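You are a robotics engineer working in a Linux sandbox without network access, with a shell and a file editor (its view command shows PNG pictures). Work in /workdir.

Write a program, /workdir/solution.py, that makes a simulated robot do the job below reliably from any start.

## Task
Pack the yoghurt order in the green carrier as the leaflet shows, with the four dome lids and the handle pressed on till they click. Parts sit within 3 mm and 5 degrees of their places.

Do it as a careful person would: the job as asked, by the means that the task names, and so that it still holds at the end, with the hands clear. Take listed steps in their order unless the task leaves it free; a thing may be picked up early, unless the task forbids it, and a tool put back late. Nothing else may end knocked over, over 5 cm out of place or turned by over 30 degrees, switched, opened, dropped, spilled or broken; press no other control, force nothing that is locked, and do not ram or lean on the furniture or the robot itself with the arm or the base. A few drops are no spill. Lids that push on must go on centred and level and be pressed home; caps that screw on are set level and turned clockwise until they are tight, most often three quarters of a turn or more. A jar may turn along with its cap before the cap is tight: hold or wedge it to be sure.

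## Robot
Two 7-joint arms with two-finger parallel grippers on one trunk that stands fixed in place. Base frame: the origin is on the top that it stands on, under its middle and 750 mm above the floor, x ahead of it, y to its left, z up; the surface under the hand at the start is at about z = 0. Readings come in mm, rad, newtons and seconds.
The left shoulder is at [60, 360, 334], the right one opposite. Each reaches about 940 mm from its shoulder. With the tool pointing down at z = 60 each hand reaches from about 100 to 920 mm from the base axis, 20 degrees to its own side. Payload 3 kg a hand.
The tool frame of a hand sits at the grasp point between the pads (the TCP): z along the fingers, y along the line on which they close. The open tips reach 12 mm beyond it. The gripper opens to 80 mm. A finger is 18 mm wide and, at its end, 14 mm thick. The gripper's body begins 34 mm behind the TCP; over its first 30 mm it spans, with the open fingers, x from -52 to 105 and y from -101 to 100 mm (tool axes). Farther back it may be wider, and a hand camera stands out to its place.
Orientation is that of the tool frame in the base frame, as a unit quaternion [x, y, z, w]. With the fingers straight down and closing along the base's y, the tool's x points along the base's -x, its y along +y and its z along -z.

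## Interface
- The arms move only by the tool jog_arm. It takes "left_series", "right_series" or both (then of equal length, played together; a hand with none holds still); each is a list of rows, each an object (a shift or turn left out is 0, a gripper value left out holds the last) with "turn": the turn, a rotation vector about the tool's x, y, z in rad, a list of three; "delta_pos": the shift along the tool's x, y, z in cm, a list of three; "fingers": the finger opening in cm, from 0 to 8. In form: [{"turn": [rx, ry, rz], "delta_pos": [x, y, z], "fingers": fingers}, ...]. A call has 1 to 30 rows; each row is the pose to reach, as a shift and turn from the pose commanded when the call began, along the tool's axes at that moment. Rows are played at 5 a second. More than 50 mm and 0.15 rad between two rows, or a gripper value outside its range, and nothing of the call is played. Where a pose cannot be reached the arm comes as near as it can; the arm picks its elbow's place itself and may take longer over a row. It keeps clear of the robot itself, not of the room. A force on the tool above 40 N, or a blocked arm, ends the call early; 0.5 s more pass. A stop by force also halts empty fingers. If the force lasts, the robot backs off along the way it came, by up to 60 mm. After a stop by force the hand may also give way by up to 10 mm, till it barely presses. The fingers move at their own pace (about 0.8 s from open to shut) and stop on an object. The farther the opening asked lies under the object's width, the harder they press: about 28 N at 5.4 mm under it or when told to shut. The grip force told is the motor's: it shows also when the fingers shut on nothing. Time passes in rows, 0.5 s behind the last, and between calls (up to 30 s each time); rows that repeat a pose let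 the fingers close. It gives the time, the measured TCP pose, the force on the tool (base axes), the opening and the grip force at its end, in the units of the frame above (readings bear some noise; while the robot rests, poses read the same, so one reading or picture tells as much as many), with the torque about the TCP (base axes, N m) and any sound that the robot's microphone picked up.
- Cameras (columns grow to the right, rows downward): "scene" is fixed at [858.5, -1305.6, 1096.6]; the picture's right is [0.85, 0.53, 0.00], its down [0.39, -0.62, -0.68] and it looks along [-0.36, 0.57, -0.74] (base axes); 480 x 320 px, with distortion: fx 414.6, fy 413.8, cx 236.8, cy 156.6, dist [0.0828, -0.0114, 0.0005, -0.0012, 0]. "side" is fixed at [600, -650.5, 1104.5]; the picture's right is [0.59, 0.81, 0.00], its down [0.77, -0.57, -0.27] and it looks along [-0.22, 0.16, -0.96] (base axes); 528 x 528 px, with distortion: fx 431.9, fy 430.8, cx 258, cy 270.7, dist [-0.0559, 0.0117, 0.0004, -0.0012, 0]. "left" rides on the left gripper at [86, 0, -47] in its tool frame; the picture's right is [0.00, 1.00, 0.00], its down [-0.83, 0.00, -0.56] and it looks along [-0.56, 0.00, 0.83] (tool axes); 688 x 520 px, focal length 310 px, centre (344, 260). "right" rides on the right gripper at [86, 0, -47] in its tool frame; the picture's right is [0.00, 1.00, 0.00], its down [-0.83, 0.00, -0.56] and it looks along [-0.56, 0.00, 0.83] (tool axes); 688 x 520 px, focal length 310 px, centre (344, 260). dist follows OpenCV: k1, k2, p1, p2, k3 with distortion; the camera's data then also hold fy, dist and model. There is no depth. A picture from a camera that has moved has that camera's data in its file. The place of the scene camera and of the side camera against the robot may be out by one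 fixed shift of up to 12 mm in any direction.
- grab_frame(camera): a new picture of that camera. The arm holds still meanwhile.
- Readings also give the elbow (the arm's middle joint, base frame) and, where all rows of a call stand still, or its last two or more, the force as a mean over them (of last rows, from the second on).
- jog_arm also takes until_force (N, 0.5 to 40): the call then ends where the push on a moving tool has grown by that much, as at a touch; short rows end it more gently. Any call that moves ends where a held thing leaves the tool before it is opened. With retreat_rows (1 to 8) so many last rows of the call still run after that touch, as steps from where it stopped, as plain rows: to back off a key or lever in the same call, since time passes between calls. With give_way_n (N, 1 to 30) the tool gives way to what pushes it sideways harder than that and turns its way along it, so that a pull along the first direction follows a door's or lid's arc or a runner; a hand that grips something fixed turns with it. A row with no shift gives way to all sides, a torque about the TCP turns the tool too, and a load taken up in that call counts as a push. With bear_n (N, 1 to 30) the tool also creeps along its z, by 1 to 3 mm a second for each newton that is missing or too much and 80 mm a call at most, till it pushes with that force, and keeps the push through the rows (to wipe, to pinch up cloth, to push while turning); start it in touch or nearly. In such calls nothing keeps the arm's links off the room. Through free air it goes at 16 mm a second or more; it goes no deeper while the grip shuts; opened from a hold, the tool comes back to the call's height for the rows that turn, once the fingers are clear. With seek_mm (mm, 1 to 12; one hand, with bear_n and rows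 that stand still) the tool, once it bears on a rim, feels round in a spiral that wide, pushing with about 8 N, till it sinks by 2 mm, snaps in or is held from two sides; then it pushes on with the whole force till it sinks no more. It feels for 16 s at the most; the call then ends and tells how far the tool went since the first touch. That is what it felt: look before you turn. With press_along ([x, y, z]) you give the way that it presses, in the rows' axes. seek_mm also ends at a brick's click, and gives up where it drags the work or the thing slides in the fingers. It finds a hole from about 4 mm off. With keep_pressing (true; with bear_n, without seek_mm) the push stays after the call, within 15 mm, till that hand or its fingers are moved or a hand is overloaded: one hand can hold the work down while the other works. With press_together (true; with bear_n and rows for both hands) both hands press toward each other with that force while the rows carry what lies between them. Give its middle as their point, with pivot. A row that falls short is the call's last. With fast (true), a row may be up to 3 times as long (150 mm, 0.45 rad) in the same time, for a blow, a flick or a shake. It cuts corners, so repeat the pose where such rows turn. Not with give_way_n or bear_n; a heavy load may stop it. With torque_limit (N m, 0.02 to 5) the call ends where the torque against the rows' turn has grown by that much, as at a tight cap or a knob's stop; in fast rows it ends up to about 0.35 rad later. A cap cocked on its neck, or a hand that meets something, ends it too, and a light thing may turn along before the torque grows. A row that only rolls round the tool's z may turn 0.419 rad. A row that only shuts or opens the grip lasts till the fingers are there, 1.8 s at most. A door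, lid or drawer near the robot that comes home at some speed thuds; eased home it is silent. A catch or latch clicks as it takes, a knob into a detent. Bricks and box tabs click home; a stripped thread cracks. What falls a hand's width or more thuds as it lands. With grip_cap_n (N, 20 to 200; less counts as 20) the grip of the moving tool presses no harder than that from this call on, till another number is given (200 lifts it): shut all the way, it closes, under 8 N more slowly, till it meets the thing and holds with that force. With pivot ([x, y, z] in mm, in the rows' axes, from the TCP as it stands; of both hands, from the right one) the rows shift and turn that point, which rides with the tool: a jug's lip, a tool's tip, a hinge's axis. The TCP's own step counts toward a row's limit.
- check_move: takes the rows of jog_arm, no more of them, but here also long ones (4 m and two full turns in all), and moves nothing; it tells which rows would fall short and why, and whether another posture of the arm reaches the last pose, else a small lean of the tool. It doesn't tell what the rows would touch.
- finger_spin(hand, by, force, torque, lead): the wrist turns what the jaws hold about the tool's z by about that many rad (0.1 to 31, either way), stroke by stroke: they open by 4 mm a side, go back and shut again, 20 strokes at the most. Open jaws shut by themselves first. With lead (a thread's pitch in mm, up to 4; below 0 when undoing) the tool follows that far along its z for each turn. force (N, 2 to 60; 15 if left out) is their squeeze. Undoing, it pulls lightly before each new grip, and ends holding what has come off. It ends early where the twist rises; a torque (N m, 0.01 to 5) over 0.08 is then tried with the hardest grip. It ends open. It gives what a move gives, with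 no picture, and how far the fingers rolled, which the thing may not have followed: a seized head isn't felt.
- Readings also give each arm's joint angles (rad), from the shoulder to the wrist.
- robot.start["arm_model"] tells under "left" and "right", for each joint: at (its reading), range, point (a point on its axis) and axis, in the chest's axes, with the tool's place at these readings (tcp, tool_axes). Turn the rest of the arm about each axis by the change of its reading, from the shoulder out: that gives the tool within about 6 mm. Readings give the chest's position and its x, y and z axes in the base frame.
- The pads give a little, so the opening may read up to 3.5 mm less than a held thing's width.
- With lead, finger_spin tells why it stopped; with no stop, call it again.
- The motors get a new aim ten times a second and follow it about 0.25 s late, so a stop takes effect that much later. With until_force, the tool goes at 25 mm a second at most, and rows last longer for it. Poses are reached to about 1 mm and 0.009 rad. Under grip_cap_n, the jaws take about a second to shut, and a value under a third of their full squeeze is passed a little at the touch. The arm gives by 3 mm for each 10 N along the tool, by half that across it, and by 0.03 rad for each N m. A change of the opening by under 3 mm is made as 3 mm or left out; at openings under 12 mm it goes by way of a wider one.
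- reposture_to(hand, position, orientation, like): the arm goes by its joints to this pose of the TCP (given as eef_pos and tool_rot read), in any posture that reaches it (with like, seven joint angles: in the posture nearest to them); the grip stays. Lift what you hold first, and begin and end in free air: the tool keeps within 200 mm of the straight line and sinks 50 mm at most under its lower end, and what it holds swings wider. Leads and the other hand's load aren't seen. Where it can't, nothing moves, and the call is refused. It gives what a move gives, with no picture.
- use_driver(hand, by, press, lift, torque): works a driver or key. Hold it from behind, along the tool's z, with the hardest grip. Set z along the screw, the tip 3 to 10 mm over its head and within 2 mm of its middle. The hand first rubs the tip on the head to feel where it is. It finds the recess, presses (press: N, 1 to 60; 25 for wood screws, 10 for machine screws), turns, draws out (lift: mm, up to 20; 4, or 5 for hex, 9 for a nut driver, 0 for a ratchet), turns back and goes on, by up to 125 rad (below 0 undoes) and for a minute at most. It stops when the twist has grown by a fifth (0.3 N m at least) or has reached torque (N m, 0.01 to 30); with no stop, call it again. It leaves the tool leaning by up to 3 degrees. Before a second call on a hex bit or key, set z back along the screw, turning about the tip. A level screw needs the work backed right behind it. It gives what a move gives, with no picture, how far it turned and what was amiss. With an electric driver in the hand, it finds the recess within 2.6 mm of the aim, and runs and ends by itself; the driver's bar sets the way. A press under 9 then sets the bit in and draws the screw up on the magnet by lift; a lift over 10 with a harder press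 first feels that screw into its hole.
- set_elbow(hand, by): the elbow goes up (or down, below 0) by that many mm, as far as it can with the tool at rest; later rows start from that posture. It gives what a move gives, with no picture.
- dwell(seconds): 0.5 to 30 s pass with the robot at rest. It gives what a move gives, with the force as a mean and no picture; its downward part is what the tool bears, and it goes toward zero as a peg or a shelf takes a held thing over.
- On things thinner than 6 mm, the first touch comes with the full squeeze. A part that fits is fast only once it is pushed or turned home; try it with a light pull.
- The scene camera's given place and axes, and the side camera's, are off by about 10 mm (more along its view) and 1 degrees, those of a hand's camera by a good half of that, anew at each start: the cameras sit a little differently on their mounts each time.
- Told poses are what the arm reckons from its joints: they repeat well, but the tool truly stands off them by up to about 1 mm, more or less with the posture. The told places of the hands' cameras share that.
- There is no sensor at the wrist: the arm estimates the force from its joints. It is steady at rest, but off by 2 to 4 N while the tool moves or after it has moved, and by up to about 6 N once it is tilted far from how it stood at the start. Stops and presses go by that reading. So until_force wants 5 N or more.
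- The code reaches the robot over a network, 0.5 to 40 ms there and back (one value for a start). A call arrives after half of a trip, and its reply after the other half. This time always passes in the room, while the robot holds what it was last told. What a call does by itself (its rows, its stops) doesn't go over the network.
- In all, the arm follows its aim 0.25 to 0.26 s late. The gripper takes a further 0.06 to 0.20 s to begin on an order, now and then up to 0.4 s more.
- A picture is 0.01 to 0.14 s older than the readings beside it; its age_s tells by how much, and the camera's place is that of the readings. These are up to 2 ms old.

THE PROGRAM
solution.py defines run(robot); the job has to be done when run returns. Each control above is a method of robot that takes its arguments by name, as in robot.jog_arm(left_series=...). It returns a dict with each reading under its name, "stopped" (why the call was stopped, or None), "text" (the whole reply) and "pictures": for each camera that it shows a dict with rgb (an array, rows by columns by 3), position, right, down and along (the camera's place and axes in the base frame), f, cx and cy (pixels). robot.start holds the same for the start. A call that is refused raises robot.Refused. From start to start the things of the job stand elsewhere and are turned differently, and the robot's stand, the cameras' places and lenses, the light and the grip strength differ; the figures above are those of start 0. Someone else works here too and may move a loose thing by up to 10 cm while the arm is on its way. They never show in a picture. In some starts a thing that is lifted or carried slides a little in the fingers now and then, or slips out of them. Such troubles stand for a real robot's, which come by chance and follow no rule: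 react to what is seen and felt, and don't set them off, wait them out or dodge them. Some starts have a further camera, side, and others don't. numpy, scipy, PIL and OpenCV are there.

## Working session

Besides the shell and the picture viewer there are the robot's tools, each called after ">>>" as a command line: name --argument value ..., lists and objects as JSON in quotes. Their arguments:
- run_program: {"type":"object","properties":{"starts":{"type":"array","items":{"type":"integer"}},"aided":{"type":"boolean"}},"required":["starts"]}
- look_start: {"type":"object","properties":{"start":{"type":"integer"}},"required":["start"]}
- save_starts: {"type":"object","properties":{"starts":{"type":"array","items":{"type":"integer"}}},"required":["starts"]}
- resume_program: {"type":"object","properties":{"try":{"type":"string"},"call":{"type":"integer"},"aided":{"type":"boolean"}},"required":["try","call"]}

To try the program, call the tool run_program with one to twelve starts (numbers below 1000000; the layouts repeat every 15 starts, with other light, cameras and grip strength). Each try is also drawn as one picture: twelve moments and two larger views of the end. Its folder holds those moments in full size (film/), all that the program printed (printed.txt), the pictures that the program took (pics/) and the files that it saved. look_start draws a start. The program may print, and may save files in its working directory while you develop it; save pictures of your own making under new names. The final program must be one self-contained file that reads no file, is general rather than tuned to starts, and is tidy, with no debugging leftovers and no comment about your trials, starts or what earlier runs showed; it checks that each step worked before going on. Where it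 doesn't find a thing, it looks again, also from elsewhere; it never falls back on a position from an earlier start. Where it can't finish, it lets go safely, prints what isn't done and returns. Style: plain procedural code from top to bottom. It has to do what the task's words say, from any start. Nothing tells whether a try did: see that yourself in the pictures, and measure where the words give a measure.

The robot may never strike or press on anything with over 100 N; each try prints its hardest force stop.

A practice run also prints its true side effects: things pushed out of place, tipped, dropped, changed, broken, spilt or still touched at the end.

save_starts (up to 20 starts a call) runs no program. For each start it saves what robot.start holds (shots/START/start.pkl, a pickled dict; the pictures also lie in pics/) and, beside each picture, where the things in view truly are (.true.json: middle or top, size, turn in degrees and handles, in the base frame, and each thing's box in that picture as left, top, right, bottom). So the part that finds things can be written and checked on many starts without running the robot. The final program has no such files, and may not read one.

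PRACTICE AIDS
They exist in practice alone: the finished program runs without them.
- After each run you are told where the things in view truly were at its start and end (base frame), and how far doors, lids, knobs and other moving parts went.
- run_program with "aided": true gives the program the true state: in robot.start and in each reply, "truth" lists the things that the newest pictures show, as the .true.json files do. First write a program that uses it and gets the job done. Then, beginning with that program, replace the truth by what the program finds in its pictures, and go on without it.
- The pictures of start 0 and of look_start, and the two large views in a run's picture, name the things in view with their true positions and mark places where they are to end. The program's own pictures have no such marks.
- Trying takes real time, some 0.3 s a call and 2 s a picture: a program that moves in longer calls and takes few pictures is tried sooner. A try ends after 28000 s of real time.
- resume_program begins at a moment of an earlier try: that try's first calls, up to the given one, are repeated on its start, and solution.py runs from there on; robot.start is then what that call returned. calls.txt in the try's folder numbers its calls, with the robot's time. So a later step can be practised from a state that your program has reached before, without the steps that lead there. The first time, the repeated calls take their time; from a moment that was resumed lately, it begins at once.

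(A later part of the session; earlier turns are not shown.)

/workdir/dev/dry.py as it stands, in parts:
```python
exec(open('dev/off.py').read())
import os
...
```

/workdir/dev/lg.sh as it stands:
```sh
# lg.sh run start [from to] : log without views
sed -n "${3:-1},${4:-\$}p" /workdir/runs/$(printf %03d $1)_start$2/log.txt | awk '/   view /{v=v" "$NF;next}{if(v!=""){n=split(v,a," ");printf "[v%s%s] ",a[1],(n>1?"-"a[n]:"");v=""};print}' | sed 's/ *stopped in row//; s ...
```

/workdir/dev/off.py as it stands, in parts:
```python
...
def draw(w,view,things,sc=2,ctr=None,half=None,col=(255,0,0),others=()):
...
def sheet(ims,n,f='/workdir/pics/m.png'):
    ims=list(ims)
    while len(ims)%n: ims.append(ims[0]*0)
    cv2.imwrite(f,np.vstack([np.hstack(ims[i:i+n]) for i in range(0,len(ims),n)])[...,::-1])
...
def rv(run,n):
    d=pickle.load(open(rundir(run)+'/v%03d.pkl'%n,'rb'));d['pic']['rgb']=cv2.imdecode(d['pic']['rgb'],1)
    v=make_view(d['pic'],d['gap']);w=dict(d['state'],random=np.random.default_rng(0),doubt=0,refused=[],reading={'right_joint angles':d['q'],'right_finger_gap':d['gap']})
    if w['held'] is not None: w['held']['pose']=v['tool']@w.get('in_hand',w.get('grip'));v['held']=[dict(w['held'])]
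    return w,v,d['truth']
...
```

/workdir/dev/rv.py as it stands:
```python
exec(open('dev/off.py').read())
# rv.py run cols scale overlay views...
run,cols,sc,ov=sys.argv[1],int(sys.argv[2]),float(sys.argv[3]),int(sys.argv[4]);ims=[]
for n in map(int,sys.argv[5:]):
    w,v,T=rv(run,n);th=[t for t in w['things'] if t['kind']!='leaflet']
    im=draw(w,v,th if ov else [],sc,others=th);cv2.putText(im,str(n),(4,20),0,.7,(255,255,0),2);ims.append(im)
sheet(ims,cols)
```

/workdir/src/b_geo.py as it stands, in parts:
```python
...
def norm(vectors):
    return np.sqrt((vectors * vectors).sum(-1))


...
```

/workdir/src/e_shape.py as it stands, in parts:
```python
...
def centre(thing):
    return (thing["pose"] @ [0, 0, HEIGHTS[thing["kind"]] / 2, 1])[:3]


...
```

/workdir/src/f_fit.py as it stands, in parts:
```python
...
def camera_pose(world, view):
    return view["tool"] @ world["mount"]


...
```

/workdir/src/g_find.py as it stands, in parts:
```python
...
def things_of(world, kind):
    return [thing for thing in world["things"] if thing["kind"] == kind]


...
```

```bash
cd /workdir; W=150 sh dev/lg.sh 11 9 | awk '/PLAN handle/{f=1} f' | head -24;  W=150 sh dev/lg.sh 11 9 | tail -24; grep -h -i "force\|40" runs/011_start12/printed.txt | head; grep -n " ! " runs/011_start12/log.txt | grep -v FORCE | cut -c1-160; sed -n 297,302p runs/011_start12/calls.txt
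```

```text
 652.1 c402 PLAN handle (0, 0) [209.5 -158.4 82.3] 0.15 cost 5.46 lean 40.00 w 4 drop 0 True
[v128] 656.6 c405 rack 0.86 57 [-0.1 0.5 0.3]
 656.6 c405 see 0.63 116 [1.2 0. 0. ] 0.83 
[v129] 658.4 c407 rack 0.86 59 [-0.2 0.3 0.2]
 658.4 c407 see 0.68 107 [0.6 -0.1 -0.1] 1.28 
 662.7 c409 gripped 3.70 22.00
 664.4 c410 lifted 3.70 21.40
[v130] 664.4 c411 held 0.27 0.64 62 [0.3 -0.9 0.5] [0.5 -0.8 0.9] 3.70 21.40 
 664.4 c411 bring ((1.6), 0, array([-0.7, -0.3, 0. , 2.8, 0.6, 1.2, 0.5]))
[v131] 671.5 c415 held 0.51 0.56 57 [0.6 -0.5 -0.2] [-0.3 0.1 0.4] 3.60 21.20 
 671.5 c415 carrier 0.56 64 [-0.6 -0.6 -0. ]
[v132] 672.9 c417 held 0.50 0.59 57 [0.1 -0.5 -0.3] [-0.2 0.3 0.4] 3.60 21.60 
 672.9 c417 carrier 0.53 62 [0.1 -0. 0. ]
 675.6 c419 ! 6 FORCE None [12.3 0.5 -14. ] 
 675.6 c419 inserted 21.69 [-1.5, 0.6, -0.8] 3.70
[v133] 676.7 c421 held 0.40 0.59 58 [-0.4 -0.4 -1.2] [0.1 1.2 0.2] 3.60 21.00 
 676.7 c421 carrier 0.59 70 [-0. 0.1 -0. ]
 679.0 c423 ! 5 FORCE None [15.3 0.5 -18.7] 
 679.0 c423 inserted 27.16 [-0.8, 0.1, 0.9] 3.60
[v134] 680.0 c425 held 0.54 0.62 53 [-1. -0.1 -1.5] [-0.1 1.3 0.1] 3.60 20.90 
 680.0 c425 carrier 0.58 70 [0.3 -0.2 0.2]
 682.9 c428 ! 4 FORCE None [15.1 0.1 -18.6] 
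 682.9 c428 inserted 26.90 [-0.3, 0.3, 1.6] 3.60
[v135] 683.8 c430 held 0.55 0.58 55 [-0.6 -0. -1. ] [-0.1 1.4 0.1] 3.60 21.50 
 821.9 c563 confirm 0.62 117 [1.2 0.1 1.2] 0.84 
[v167-169] 827.7 c569 carrier 0.58 184 [-0.6 0.7 0.9]
 827.7 c569 rack 0.87 201 [0.6 -0.8 -0. ]
 827.7 c569 PLAN handle (0, 0) [210.1 -161.2 83. ] 0.12 cost 5.72 lean 40.00 w 4 drop 0 True
[v170] 831.8 c572 rack 0.85 58 [-0.3 0.8 -0.1]
 831.8 c572 see 0.64 116 [0.1 -0. -0.1] 0.39 
[v171] 833.5 c574 rack 0.86 60 [-0.2 0.1 -0.1]
 833.5 c574 see 0.63 107 [-0.6 -0.1 0. ] 0.25 
 837.9 c576 gripped 3.60 21.10
 839.6 c577 lifted 3.60 21.10
[v172] 839.6 c578 held 0.28 0.66 62 [0.2 -0.9 0.1] [0.6 -0.4 0.8] 3.60 21.10 
 839.6 c578 bring ((1.8), 0, array([-0.7, -0.4, 0.1, 2.8, 0.6, 1.2, 0.5]))
[v173] 846.8 c582 held 0.54 0.52 64 [1.4 -0.1 0.9] [0.1 -1.2 0. ] 3.60 21.20 
 846.8 c582 carrier 0.56 64 [-0.4 -1.1 -0.8]
[v174] 848.2 c584 held 0.49 0.57 57 [0.4 -0.4 -0.3] [-0.2 -0.1 0.4] 3.60 21.20 
 848.2 c584 carrier 0.56 68 [-0.1 -0.4 -0.2]
 850.6 c586 ! 5 FORCE None [15.7 1.2 -17.8] 
 850.6 c586 inserted 26.74 [-0.2, 0.0, 1.6] 3.60
[v175] 851.5 c588 held 0.49 0.54 57 [0.5 -0.3 0.1] [-0.2 -0.2 0.4] 3.60 20.70 
 851.5 c588 carrier 0.53 66 [-0.1 0.1 -0. ]
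 855.3 c590 inserted 2.64 [-1.1, 1.6, 0.5] 3.60
 860.7 c591 ! 23 FORCE snap [4.2 0.4 -7.7] 
 860.7 c591 pressed -10.36 [0.6, -1.3, -0.1] 3.70
 862.5 c593 ! None None [2.2 -0.8 0.9] [-0.7 -0.1 0. 2.8 0.7 1. 0.4]
299: 442.8 c299    ! None None [-1.3  1.5 -4.4] [-0.7  0.9 -0.1  1.6  0.   0.3  0.6]
301: 445.9 c300    ! None None [-1.3  0.9 -6.2] [-0.7  0.9 -0.1  1.6  0.   0.3  0.6]
302: 448.8 c301    ! None None [ 1.4 -0.9  6.7] [-0.7  0.8 -0.1  1.7  0.   0.4  0.6]
336: 521.1 c334    ! stopped in row 5 (right hand): the held thing left the tool None [-2.7  0.  15.3] 
494: 736.9 c474    ! stopped in row 23 (right hand): the force on the tool passed its limit at 40 N (the readin snap [ 4.7  0.2 -8.6] 
297 436.6 s grab_frame
298 438.5 s jog_arm
299 442.8 s jog_arm
300 445.9 s jog_arm
301 448.8 s jog_arm
302 451.9 s reposture_to
```

```bash
cd /workdir; python3 dev/rv.py 11:9 2 1.1 1 130 132 173 174
```

```text
(no output)
```

View /workdir/pics/m.png

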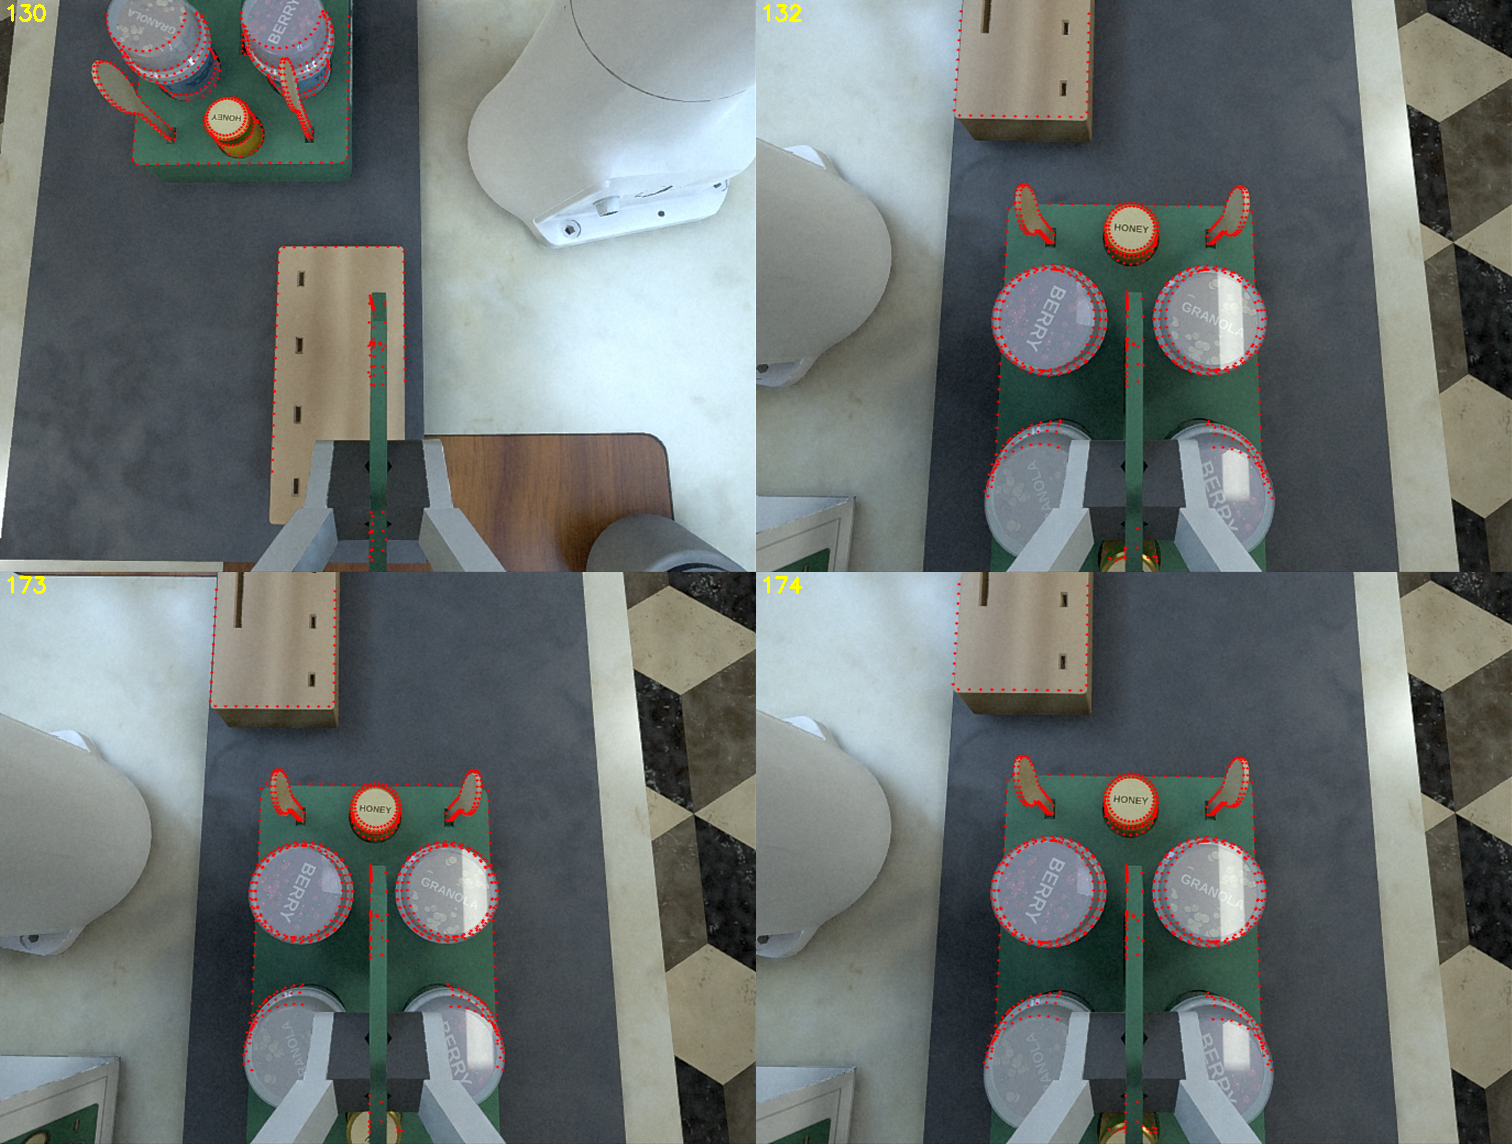

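```bash
cd /workdir; cat > dev/t28.py <<'E'
exec(open('dev/off.py').read())
ims=[]
for a in sys.argv[1:]:
    run,n,k=a.split(',');n=int(n);w,v,_=rv(run,n)
    if k=='h': h=w['held']
    else:
        ray=camera_pose(w,v)@[0,-20,170,1];h=min(things_of(w,k),key=lambda t:norm(centre(t)-ray[:3]))
    d=norm(centre(h)-camera_pose(w,v)[:3,3]);half=min(125,int(17000/d))
    im=draw(w,v,[h],180/half,centre(h),half);im=cv2.resize(im,(360,360));cv2.putText(im,'%s %d'%(run,n),(4,20),0,.7,(255,255,0),2);ims.append(im)
sheet(ims,4)
E
python3 dev/t28.py 11:7,32,h 11:7,34,h 11:2,94,h 11:2,96,h 11:10,80,lid 11:10,81,lid 11:10,82,lid 11:10,113,h 11:12,88,lid 11:12,89,lid 11:7,115,lid 11:7,116,lid
```

```text
(no output)
```

View /workdir/pics/m.png

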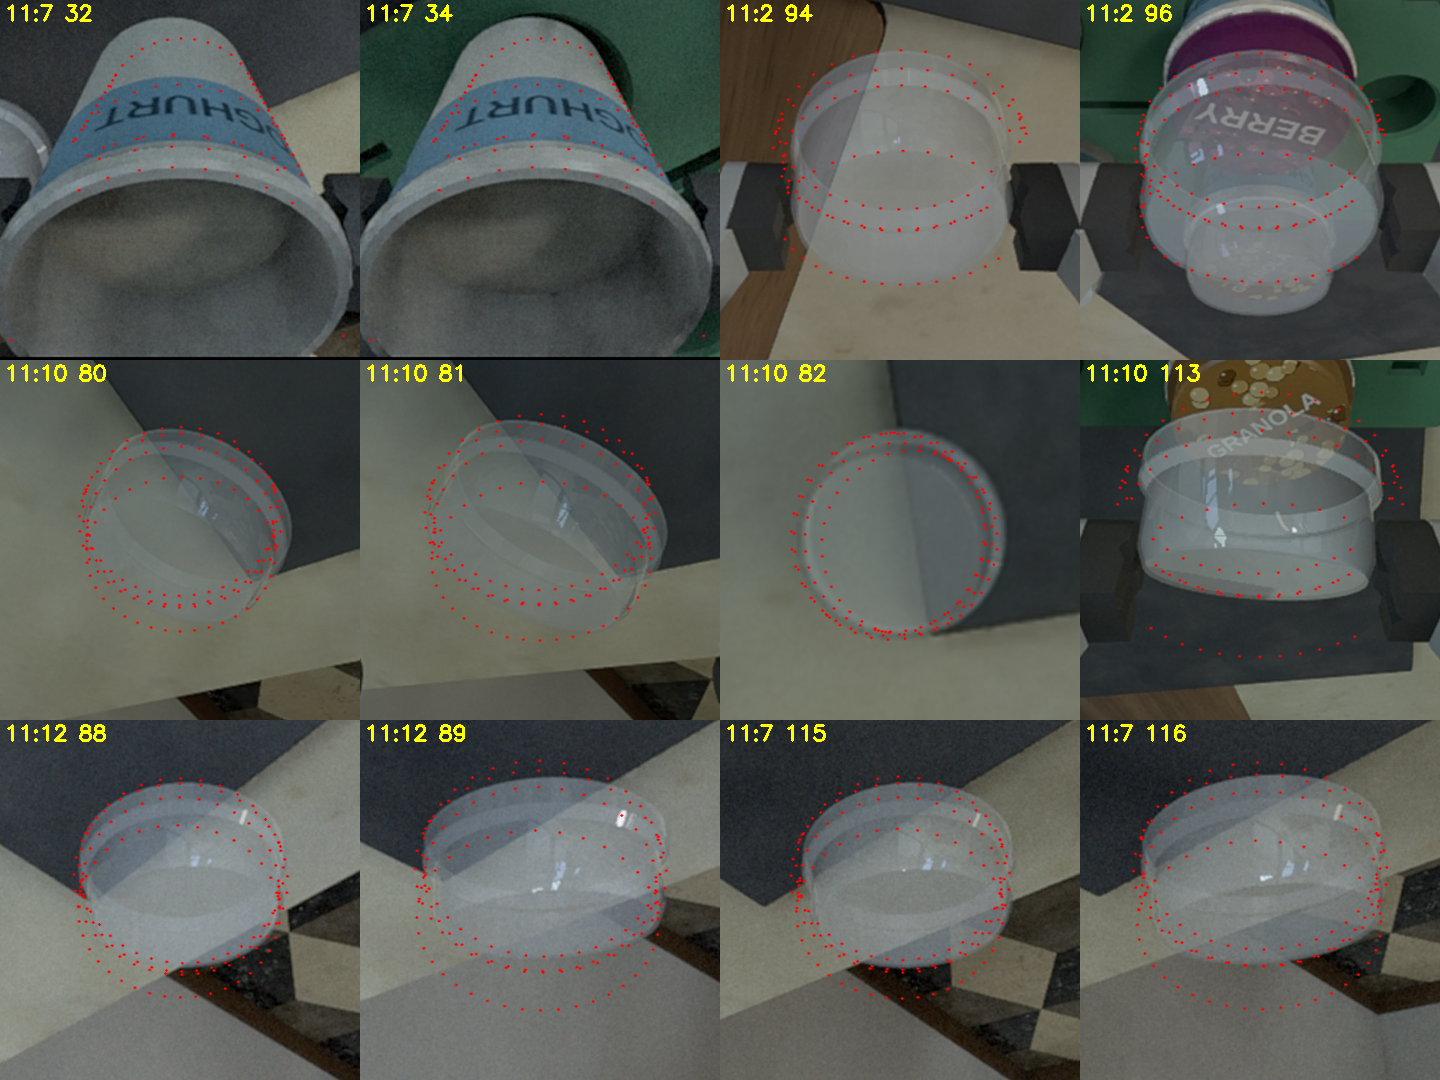

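```bash
cd /workdir && wc -l src/*.py && cat src/a_head.py src/b_geo.py src/e_shape.py src/f_fit.py
```

```text
   11 src/a_head.py
   58 src/b_geo.py
  186 src/c_arm.py
   76 src/d_move.py
  149 src/e_shape.py
  175 src/f_fit.py
  256 src/g_find.py
  188 src/h_plan.py
  140 src/i_see.py
  222 src/j_do.py
   41 src/k_job.py
 1502 total
"""Packs the yoghurt order with the right arm, guided by the camera on its hand.

Lengths are in mm. A pose is a 4 x 4 matrix in the base frame. A part's own frame sits in the
middle of its foot with z up. All that is known of the robot and the table is kept in one
dict, `world`.
"""
import cv2
import numpy as np
from scipy.spatial import ConvexHull, cKDTree
from scipy.spatial.transform import Rotation

# ---------------------------------------------------------------- poses

X, Y, Z = 0, 1, 2


def shift(x=0.0, y=0.0, z=0.0):
    pose = np.zeros(np.broadcast(x, y, z).shape + (4, 4)) + np.eye(4)
    pose[..., X, 3], pose[..., Y, 3], pose[..., Z, 3] = x, y, z
    return pose


def turn(axis, angle):
    i, j = (axis + 1) % 3, (axis + 2) % 3
    pose = np.zeros(np.shape(angle) + (4, 4)) + np.eye(4)
    pose[..., i, i] = pose[..., j, j] = np.cos(angle)
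    pose[..., j, i], pose[..., i, j] = np.sin(angle), -np.sin(angle)
    return pose


def stepped(pose, step, pivot=None):
    """The pose shifted by step[:3] and turned about a pivot by the rotation vector step[3:]."""
    pivot = pose[:3, 3] if pivot is None else pivot
    move = shift(*(pivot + step[:3]))
    move[:3, :3] = Rotation.from_rotvec(step[3:]).as_matrix()
    return move @ shift(*-pivot) @ pose


def between(start, end):
    """The shift and rotation vector that lead from one pose to another, in the first's axes."""
    move = np.linalg.inv(start) @ end
    return move[:3, 3], Rotation.from_matrix(move[:3, :3]).as_rotvec()


def carried(pose, points):
    return points @ np.swapaxes(pose[..., :3, :3], -1, -2) + pose[..., None, :3, 3]


def norm(vectors):
    return np.sqrt((vectors * vectors).sum(-1))


def tilt(pose):
    return np.degrees(np.arccos(np.clip(pose[..., Z, Z], -1, 1)))


def grid(*axes):
    return np.stack(np.meshgrid(*axes, indexing="ij"), -1).reshape(-1, len(axes))


def span(low, high, step):
    return np.linspace(low, high, int(np.ceil((high - low) / step)) + 1)


def pointing_down(yaw, lean):
    """Tool axes. At yaw 0 the camera is on the robot's side; a lean raises the camera's side."""
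    return turn(Z, np.radians(yaw)) @ turn(Y, np.pi + np.radians(lean))


# ---------------------------------------------------------------- shapes of the things

MAT_TOP = 8.0

# Round parts: the outline as (radius, height) from foot to top, and the circles that show as edges.
PROFILES = {
    "pot": [(21, 0), (27, 57), (29, 57), (29, 60)],
    "berry": [(23.5, 0), (23.5, 7), (28.5, 7), (28.5, 9), (25, 9), (25, 21.6)],
    "lid": [(31.4, 0), (31.4, 6.5), (28.5, 8.4), (26.5, 23.2)],
    "honey": [(17, 0), (17, 35), (16.4, 35), (16.4, 45)],
}
RINGS = {
    "pot": [(21.1, 0.4), (24.7, 33.5), (26.6, 53), (29, 57), (29.1, 59.7), (26.1, 60)],
    "berry": [(28.5, 7), (28.5, 9.2), (25.3, 9.3), (24.9, 21.6)],
    "lid": [(31.2, 0.3), (31.4, 6.4), (28.5, 8.4), (26.5, 23.3)],
    "honey": [(17, 0.9), (16.8, 35.8), (16.6, 43.8), (14.1, 45)],
}
PROFILES["granola"], RINGS["granola"] = PROFILES["berry"], RINGS["berry"]

# Flat parts stand in their x-z plane: their thickness, and the right half of their outline from the foot up.
PLATES = {
    "spoon": (2.0, [(4, 0), (4.8, 2), (4.25, 60), (5.2, 64.5), (9, 70.5), (11, 76), (12, 83), (11.3, 89.5),
                    (8.5, 95), (3.5, 99.5)]),
    "handle": (4.0, [(30, 0), (30, 26), (50, 26), (50, 130), (40, 140)]),
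}
HANDLE_HOLE = [(36, 122), (36, 100)]

# Blocks: length, width, height, and their openings as (x, y, radius) or (x, y, half length, half width).
POT_POCKETS = [(45 * i, 45 * j) for i in (1, -1) for j in (1, -1)]
HONEY_POCKETS = [(101, 0), (-101, 0)]
SPOON_SLOTS = [(101 * i, 55 * j) for i in (1, -1) for j in (1, -1)]
RACK_SLOTS = {"spoon": [(x, -30) for x in (-75, -25, 25, 75)], "handle": [(0, 30)]}
BLOCKS = {
    "carrier": (250, 170, 34, [(*p, 25.1) for p in POT_POCKETS] + [(*p, 17.7) for p in HONEY_POCKETS]
                + [(*p, 5.3, 1.7) for p in SPOON_SLOTS] + [(0, 0, 30.4, 2.25)]),
    "rack": (200, 96, 30, []),
}
CHAMFER = 1.6

# The leaflet is on a wedge that faces along its x. Its frame is in the middle of the lower edge.
LEAFLET_SLOPE, LEAFLET_WIDTH, LEAFLET_HEIGHT = np.radians(60), 420, 280
LEAFLET_LINES = (-210, -200, -67, 67, 200, 210)  # its sides, and the lines between its pictures


def centre(thing):
    return (thing["pose"] @ [0, 0, HEIGHTS[thing["kind"]] / 2, 1])[:3]


def circle(x, y, z, radius, count):
    """Points on a level circle, and its direction at each."""
    a = np.arange(count) * 2 * np.pi / count
    return (np.c_[x + radius * np.cos(a), y + radius * np.sin(a), z + 0 * a], np.c_[-np.sin(a), np.cos(a), 0 * a])


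def line(start, end, step):
    count = max(round(norm(end - start) / step), 1)
    share = (np.arange(count)[:, None] + 0.5) / count
    return start + share * (end - start), (end - start) / norm(end - start) + 0 * share


def joined(pieces):
    return tuple(np.concatenate(column) for column in zip(*pieces))


def polygon(corners, step):
    return joined([line(a, b, step) for a, b in zip(corners, np.roll(corners, -1, 0))])


def rectangle(x, y, z, a, b, step):
    return polygon(np.array([[x + a, y + b, z], [x - a, y + b, z], [x - a, y - b, z], [x + a, y - b, z]], float), step)


def mirrored(half):
    """The corners of a flat part's outline, from its right half."""
    return np.insert(np.vstack([half, np.multiply(half[::-1], [-1, 1])]).astype(float), Y, 0, 1)


def edges(kind, eye):
    """Points on the edges that show from an eye, and the edges' directions; all in the thing's frame."""
    if kind == "leaflet":
        top = LEAFLET_HEIGHT * np.array([-1 / np.tan(LEAFLET_SLOPE), 0, 1])
        return joined([line(0.1 * top + [0, y, 0], 0.7 * top + [0, y, 0], 8) for y in LEAFLET_LINES])
    if kind in BLOCKS:
        length, width, top, openings = BLOCKS[kind]
        return joined([rectangle(0, 0, top, length / 2, width / 2, 8)] + [
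            circle(x, y, top - CHAMFER, size[0], 24) if len(size) == 1 else rectangle(x, y, top - CHAMFER, *size, 5)
            for x, y, *size in openings])
    if kind in PLATES:
        thickness, half = PLATES[kind]
        loop = mirrored(half)
        points, ways = joined([polygon(loop, 4), line(loop[-1], loop[0], 1)] if kind == "spoon" else
                              [polygon(loop, 6), polygon(mirrored(HANDLE_HOLE), 6)])
        rim_shows = (np.cross(ways, [0, -1, 0]) * (eye - points)).sum(1) > 0
        face = np.array([0, np.copysign(thickness / 2, eye[Y]), 0])
        return joined([(points + face, ways), (points[rim_shows] - face, ways[rim_shows])])
    pieces = [circle(0, 0, z, r, 36) for r, z in RINGS[kind]]
    profile = PROFILES[kind]
    for (r0, z0), (r1, z1) in zip(profile, profile[1:]):
        reach = r0 + (r1 - r0) / max(z1 - z0, 1e-6) * (eye[Z] - z0)
        if z1 - z0 > 5 and abs(reach) < norm(eye[:2]):
            for a in np.arctan2(eye[Y], eye[X]) + np.arccos(reach / norm(eye[:2])) * np.array([1, -1]):
                out = np.array([np.cos(a), np.sin(a), 0])
                pieces.append(line(r0 * out + [0, 0, z0], r1 * out + [0, 0, z1], 3.5))
    points, ways = joined(pieces)
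    shown = faces_eye(kind, points, eye) | (kind == "lid")
    return points[shown], ways[shown]


def faces_eye(kind, points, eye):
    """Which points of a round part its own body does not hide."""
    rays = (eye - points) / norm(eye - points)[:, None]
    probes = points + np.array([1.5, 3, 6, 10, 15, 21, 28, 36, 46, 58])[:, None, None] * rays
    radii, levels = np.transpose(PROFILES[kind])
    solid = np.interp(probes[..., Z], levels, radii, left=0, right=0)
    return (norm(probes[..., :2]) > solid - 0.5).all(0)


def surface(kind):
    """Points all over a thing's surface, in its frame."""
    if kind == "leaflet":
        points = grid(span(0, 1, 0.1), span(-0.5, 0.5, 0.025), span(0, 1, 0.04))
        back, side, level = points[(points[:, X] == 0) | (np.abs(points[:, Y]) == 0.5)].T
        depth = LEAFLET_HEIGHT / np.tan(LEAFLET_SLOPE)
        return np.c_[-depth * (level + back * (1 - level)), LEAFLET_WIDTH * side, LEAFLET_HEIGHT * level]
    if kind in BLOCKS:
        length, width, top, _ = BLOCKS[kind]
        return np.vstack([grid(span(-length / 2, length / 2, 11), span(-width / 2, width / 2, 11), [top])]
                         + [rectangle(0, 0, z, length / 2, width / 2, 8)[0] for z in span(0, top, 12)])
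    if kind in PLATES:
        thickness, half = PLATES[kind]
        return np.vstack([polygon(mirrored(half) * [share, 1, 1] + [0, y, 0], 6)[0] for y in (thickness / 2, -thickness / 2)
                          for share in span(0, 1, 12 / np.max(half, 0)[0])[1:]])
    radii, levels = np.transpose(PROFILES[kind])
    bands = [(np.interp(z, levels, radii), z) for z in span(0, levels[-1], 11)[1:-1]]
    tops = [(r, levels[-1]) for r in span(0, radii[-1], 11)[:-1]]
    return np.vstack([circle(0, 0, z, r, int(r) + 2)[0] for r, z in PROFILES[kind] + bands + tops])


def hull_planes(points):
    return np.unique(ConvexHull(points).equations.round(3), axis=0)


KINDS = [*PROFILES, *PLATES, *BLOCKS, "leaflet"]
SURFACES = {kind: surface(kind) for kind in KINDS}
HEIGHTS = {kind: SURFACES[kind][:, Z].max() for kind in KINDS}
HULLS = {kind: hull_planes(np.vstack([circle(0, 0, z, r + 0.5, 12)[0] for r, z in PROFILES[kind]])
                           if kind in PROFILES else SURFACES[kind]) for kind in KINDS}


# ---------------------------------------------------------------- pictures, and fitting shapes to them


def make_view(picture, gap):
    """A picture of the hand camera with its edge map and the tool's pose."""
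    told = shift(*picture["position"])
    told[:3, :3] = Rotation.from_matrix(np.c_[picture["right"], picture["down"], picture["along"]]).as_matrix()
    colour = cv2.GaussianBlur(picture["rgb"].astype(np.float32), (0, 0), 0.7)
    across, down = cv2.Sobel(np.sqrt(colour + 8), -1, 1, 0), cv2.Sobel(np.sqrt(colour + 8), -1, 0, 1)
    tensor = np.dstack([(across * across).sum(2), (across * down).sum(2), (down * down).sum(2)])
    tensor /= np.percentile(tensor[..., 0] + tensor[..., 2], 35) + 0.1
    lens = picture["f"], np.array([picture["cx"], picture["cy"]]) - 0.5
    view = dict(rgb=picture["rgb"], colour=colour, tensor=tensor, lens=lens, tool=told @ np.linalg.inv(CAMERA), held=[])
    free = np.zeros(colour.shape[:2], np.uint8)
    free[4:-4, 4:-4] = 1
    for corners in box_corners(hand_boxes(gap)[:6]):
        outline = cv2.convexHull(pixels(view, carried(np.linalg.inv(CAMERA), corners)).astype(np.int32))
        cv2.fillConvexPoly(free, outline, 0)
    view["free"] = cv2.erode(free, np.ones((13, 13), np.uint8), borderValue=1)
    return view


def grab(world):
    return world["robot"].grab_frame(camera="right")["pictures"]["right"]


def look(world):
    view = make_view(grab(world), finger_gap(world))
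    if world["held"]:
        view["held"] = [dict(world["held"], pose=view["tool"] @ world["in_hand"])]
    return view


def camera_pose(world, view):
    return view["tool"] @ world["mount"]


def pixels(view, seen):
    focal, middle = view["lens"]
    return focal * seen[..., :2] / np.maximum(seen[..., 2:], 1) + middle


def project(world, view, points):
    return pixels(view, carried(np.linalg.inv(camera_pose(world, view)), points))


def sample(image, places, how=cv2.INTER_LINEAR):
    """An image's values at a table of pixel places; zero outside."""
    return cv2.remap(image, np.clip(places, -9, 9999).astype(np.float32), None, how)


def in_sight(world, view, points, others):
    """Which points lie in the picture and behind neither the fingers nor other things."""
    shown = sample(view["free"], project(world, view, points)[None], cv2.INTER_NEAREST)[0] > 0
    eye = camera_pose(world, view)[:3, 3]
    for other in others + view["held"]:
        planes = HULLS[other["kind"]] @ np.linalg.inv(other["pose"])
        start, rate = points @ planes[:, :3].T + planes[:, 3], (eye - points) @ planes[:, :3].T
        cut = -start / np.where(np.abs(rate) < 1e-9, 1e-9, rate)
        enters, leaves = np.where(rate < 0, cut, 0).max(1), np.where(rate >= 0, cut, 1).min(1)
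        shown &= np.maximum(enters, 0) >= leaves
    return shown


def measure(world, view, thing, others, reach):
    """For each edge point in sight: the picture's edges across it, and how motions shift it.

    The first is a table of edge strength (0 to 1) in quarter pixels, up to reach pixels to both
    sides. The second is in pixels for each step of the thing (6) and of the camera (6).
    """
    camera = camera_pose(world, view)
    points, ways = edges(thing["kind"], (np.linalg.inv(thing["pose"]) @ camera)[:3, 3])
    points, ways = carried(thing["pose"], points), ways @ thing["pose"][:3, :3].T
    shown = in_sight(world, view, points, others)
    if shown.sum() < 8:
        return np.zeros((0, 8 * reach + 1)), np.zeros((0, 12))
    points, ways = points[shown], ways[shown]
    seen = carried(np.linalg.inv(camera), points)
    places = pixels(view, seen)
    normals = (project(world, view, points + ways / 10) - places) @ [[0, 1], [-1, 0]]
    normals /= norm(normals)[:, None] + 1e-9
    offsets = np.arange(-4 * reach - 1, 4 * reach + 2) / 4
    tensor = sample(view["tensor"], places[:, None] + offsets[:, None] * normals[:, None], cv2.INTER_LANCZOS4)
    u, v = normals[:, :1], normals[:, 1:]
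    energy = u * u * tensor[..., 0] + 2 * u * v * tensor[..., 1] + v * v * tensor[..., 2]
    total = np.maximum(tensor[..., 0] + tensor[..., 2], 0)
    strength = np.maximum(4 * energy - 3 * total, 0) / (total + 6) * (0.7 + 0.3 * total / (total + 150))
    peaks = (energy[:, 1:-1] > energy[:, :-2]) & (energy[:, 1:-1] >= energy[:, 2:])
    pull = np.c_[normals, -(normals * seen[:, :2]).sum(1) / seen[:, Z]] * view["lens"][0] / seen[:, 2:]
    outside = pull @ camera[:3, :3].T
    slopes = np.c_[outside, np.cross(points - centre(thing), outside), -pull, -np.cross(seen, pull)]
    return np.minimum(strength[:, 1:-1], 1) * peaks, slopes


def smeared(table, width):
    """Each entry raised to the best of its neighbours along the row, the farther ones counting less."""
    best = table.copy()
    for step in range(1, min(int(10 * width), table.shape[1])):
        fade = np.exp(-0.5 * (step / 4 / width) ** 2)
        np.maximum(best[:, step:], fade * table[:, :-step], out=best[:, step:])
        np.maximum(best[:, :-step], fade * table[:, step:], out=best[:, :-step])
    return best


def neighbours(world, thing):
    """The things that may hide part of this one."""
    return [other for other in world["things"] if other is not thing and other is not world["held"]
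            and other["kind"] != "leaflet" and norm(centre(other) - centre(thing)) < 260]


def scored(world, thing, views, others):
    """The thing with its number of edge points in sight, and the share of them that the views bear out."""
    table = joined([measure(world, view, thing, others, 3) for view in views])[0]
    return dict(thing, score=smeared(table, 0.8)[:, 12].sum() / (len(table) + 4), points=len(table))


def fit(world, thing, views, spread, axes=None, others=None, mount_spread=(0,) * 6):
    """The thing moved to where its edges best meet those in the views, with a score from 0 to 1.

    spread tells how far its pose may be off along and about the axes, its own if none are given
    (mm, degrees), and mount_spread the same for the camera on the hand, which is corrected as well.
    """
    others = neighbours(world, thing) if others is None else others
    axes = thing["pose"][:3, :3] if axes is None else axes
    thing = dict(thing, score=0.0, points=0)
    basis = np.diag(np.r_[spread, mount_spread] * np.tile(np.repeat([1, np.pi / 180], 3), 2))
    basis[:3], basis[3:6] = axes @ basis[:3], axes @ basis[3:6]
    basis = basis[:, basis.any(0)]
    taken = np.zeros(basis.shape[1])
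    for scale, width in ((1, 0), (0.4, 0), (0.15, 0), (0, 1.2), (0, 0.8), (0, 0.6)):
        reach = 3
        if scale:
            slopes = joined([measure(world, view, thing, others, 1) for view in views])[1] @ basis
            reach += int(min(2.5 * scale * norm(slopes).mean(), 45)) if len(slopes) else 0
        table, slopes = joined([measure(world, view, thing, others, reach) for view in views])
        if len(table) == 0:
            return thing
        if scale:
            step = coarse_step(world["random"], table, slopes @ basis, taken, scale)
        else:
            step = fine_step(table, slopes @ basis, taken, width)
        taken += step
        thing["pose"] = stepped(thing["pose"], basis[:6] @ step, centre(thing))
        world["mount"] = world["mount"] @ stepped(np.eye(4), basis[6:] @ step)
    return scored(world, thing, views, others)


def coarse_step(random, table, slopes, taken, scale):
    """Tries many steps at random, closing in on the one that brings most edge points onto edges."""
    rows = random.permutation(len(table))[:260]
    table, slopes = table[rows], slopes[rows]
    middle = table.shape[1] // 2
    mean, cover = np.zeros(len(taken)), scale ** 2 * np.eye(len(taken))
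    for _ in range(5):
        width = np.sqrt(((slopes @ cover) * slopes).sum(1).mean()) / 5 + 0.6
        wide = np.pad(smeared(table, min(width, 3)), ((0, 0), (1, 1)))
        steps = random.multivariate_normal(mean, 1.3 * cover + 1e-6 * np.eye(len(taken)), 700)
        columns = np.clip(4 * steps @ slopes.T + middle + 1.5, 0, wide.shape[1] - 1).astype(int)
        gain = wide[np.arange(len(wide)), columns].mean(1) - 0.006 * norm(taken + steps) ** 2
        best = steps[np.argsort(-gain)[:25]]
        mean, cover = best[:8].mean(0), np.atleast_2d(np.cov(best.T))
    return mean


def fine_step(table, slopes, taken, width):
    """A least-squares step that takes each edge point to its nearest good edge."""
    offsets = (np.arange(table.shape[1]) - table.shape[1] // 2) / 4
    step = np.zeros(len(taken))
    for _ in range(3):
        fits = table * np.exp(-0.5 * ((offsets - (slopes @ step)[:, None]) / width) ** 2)
        weighted = slopes.T * fits.max(1)
        step = np.linalg.solve(weighted @ slopes + np.eye(len(taken)), weighted @ offsets[fits.argmax(1)] - taken)
    return step
```

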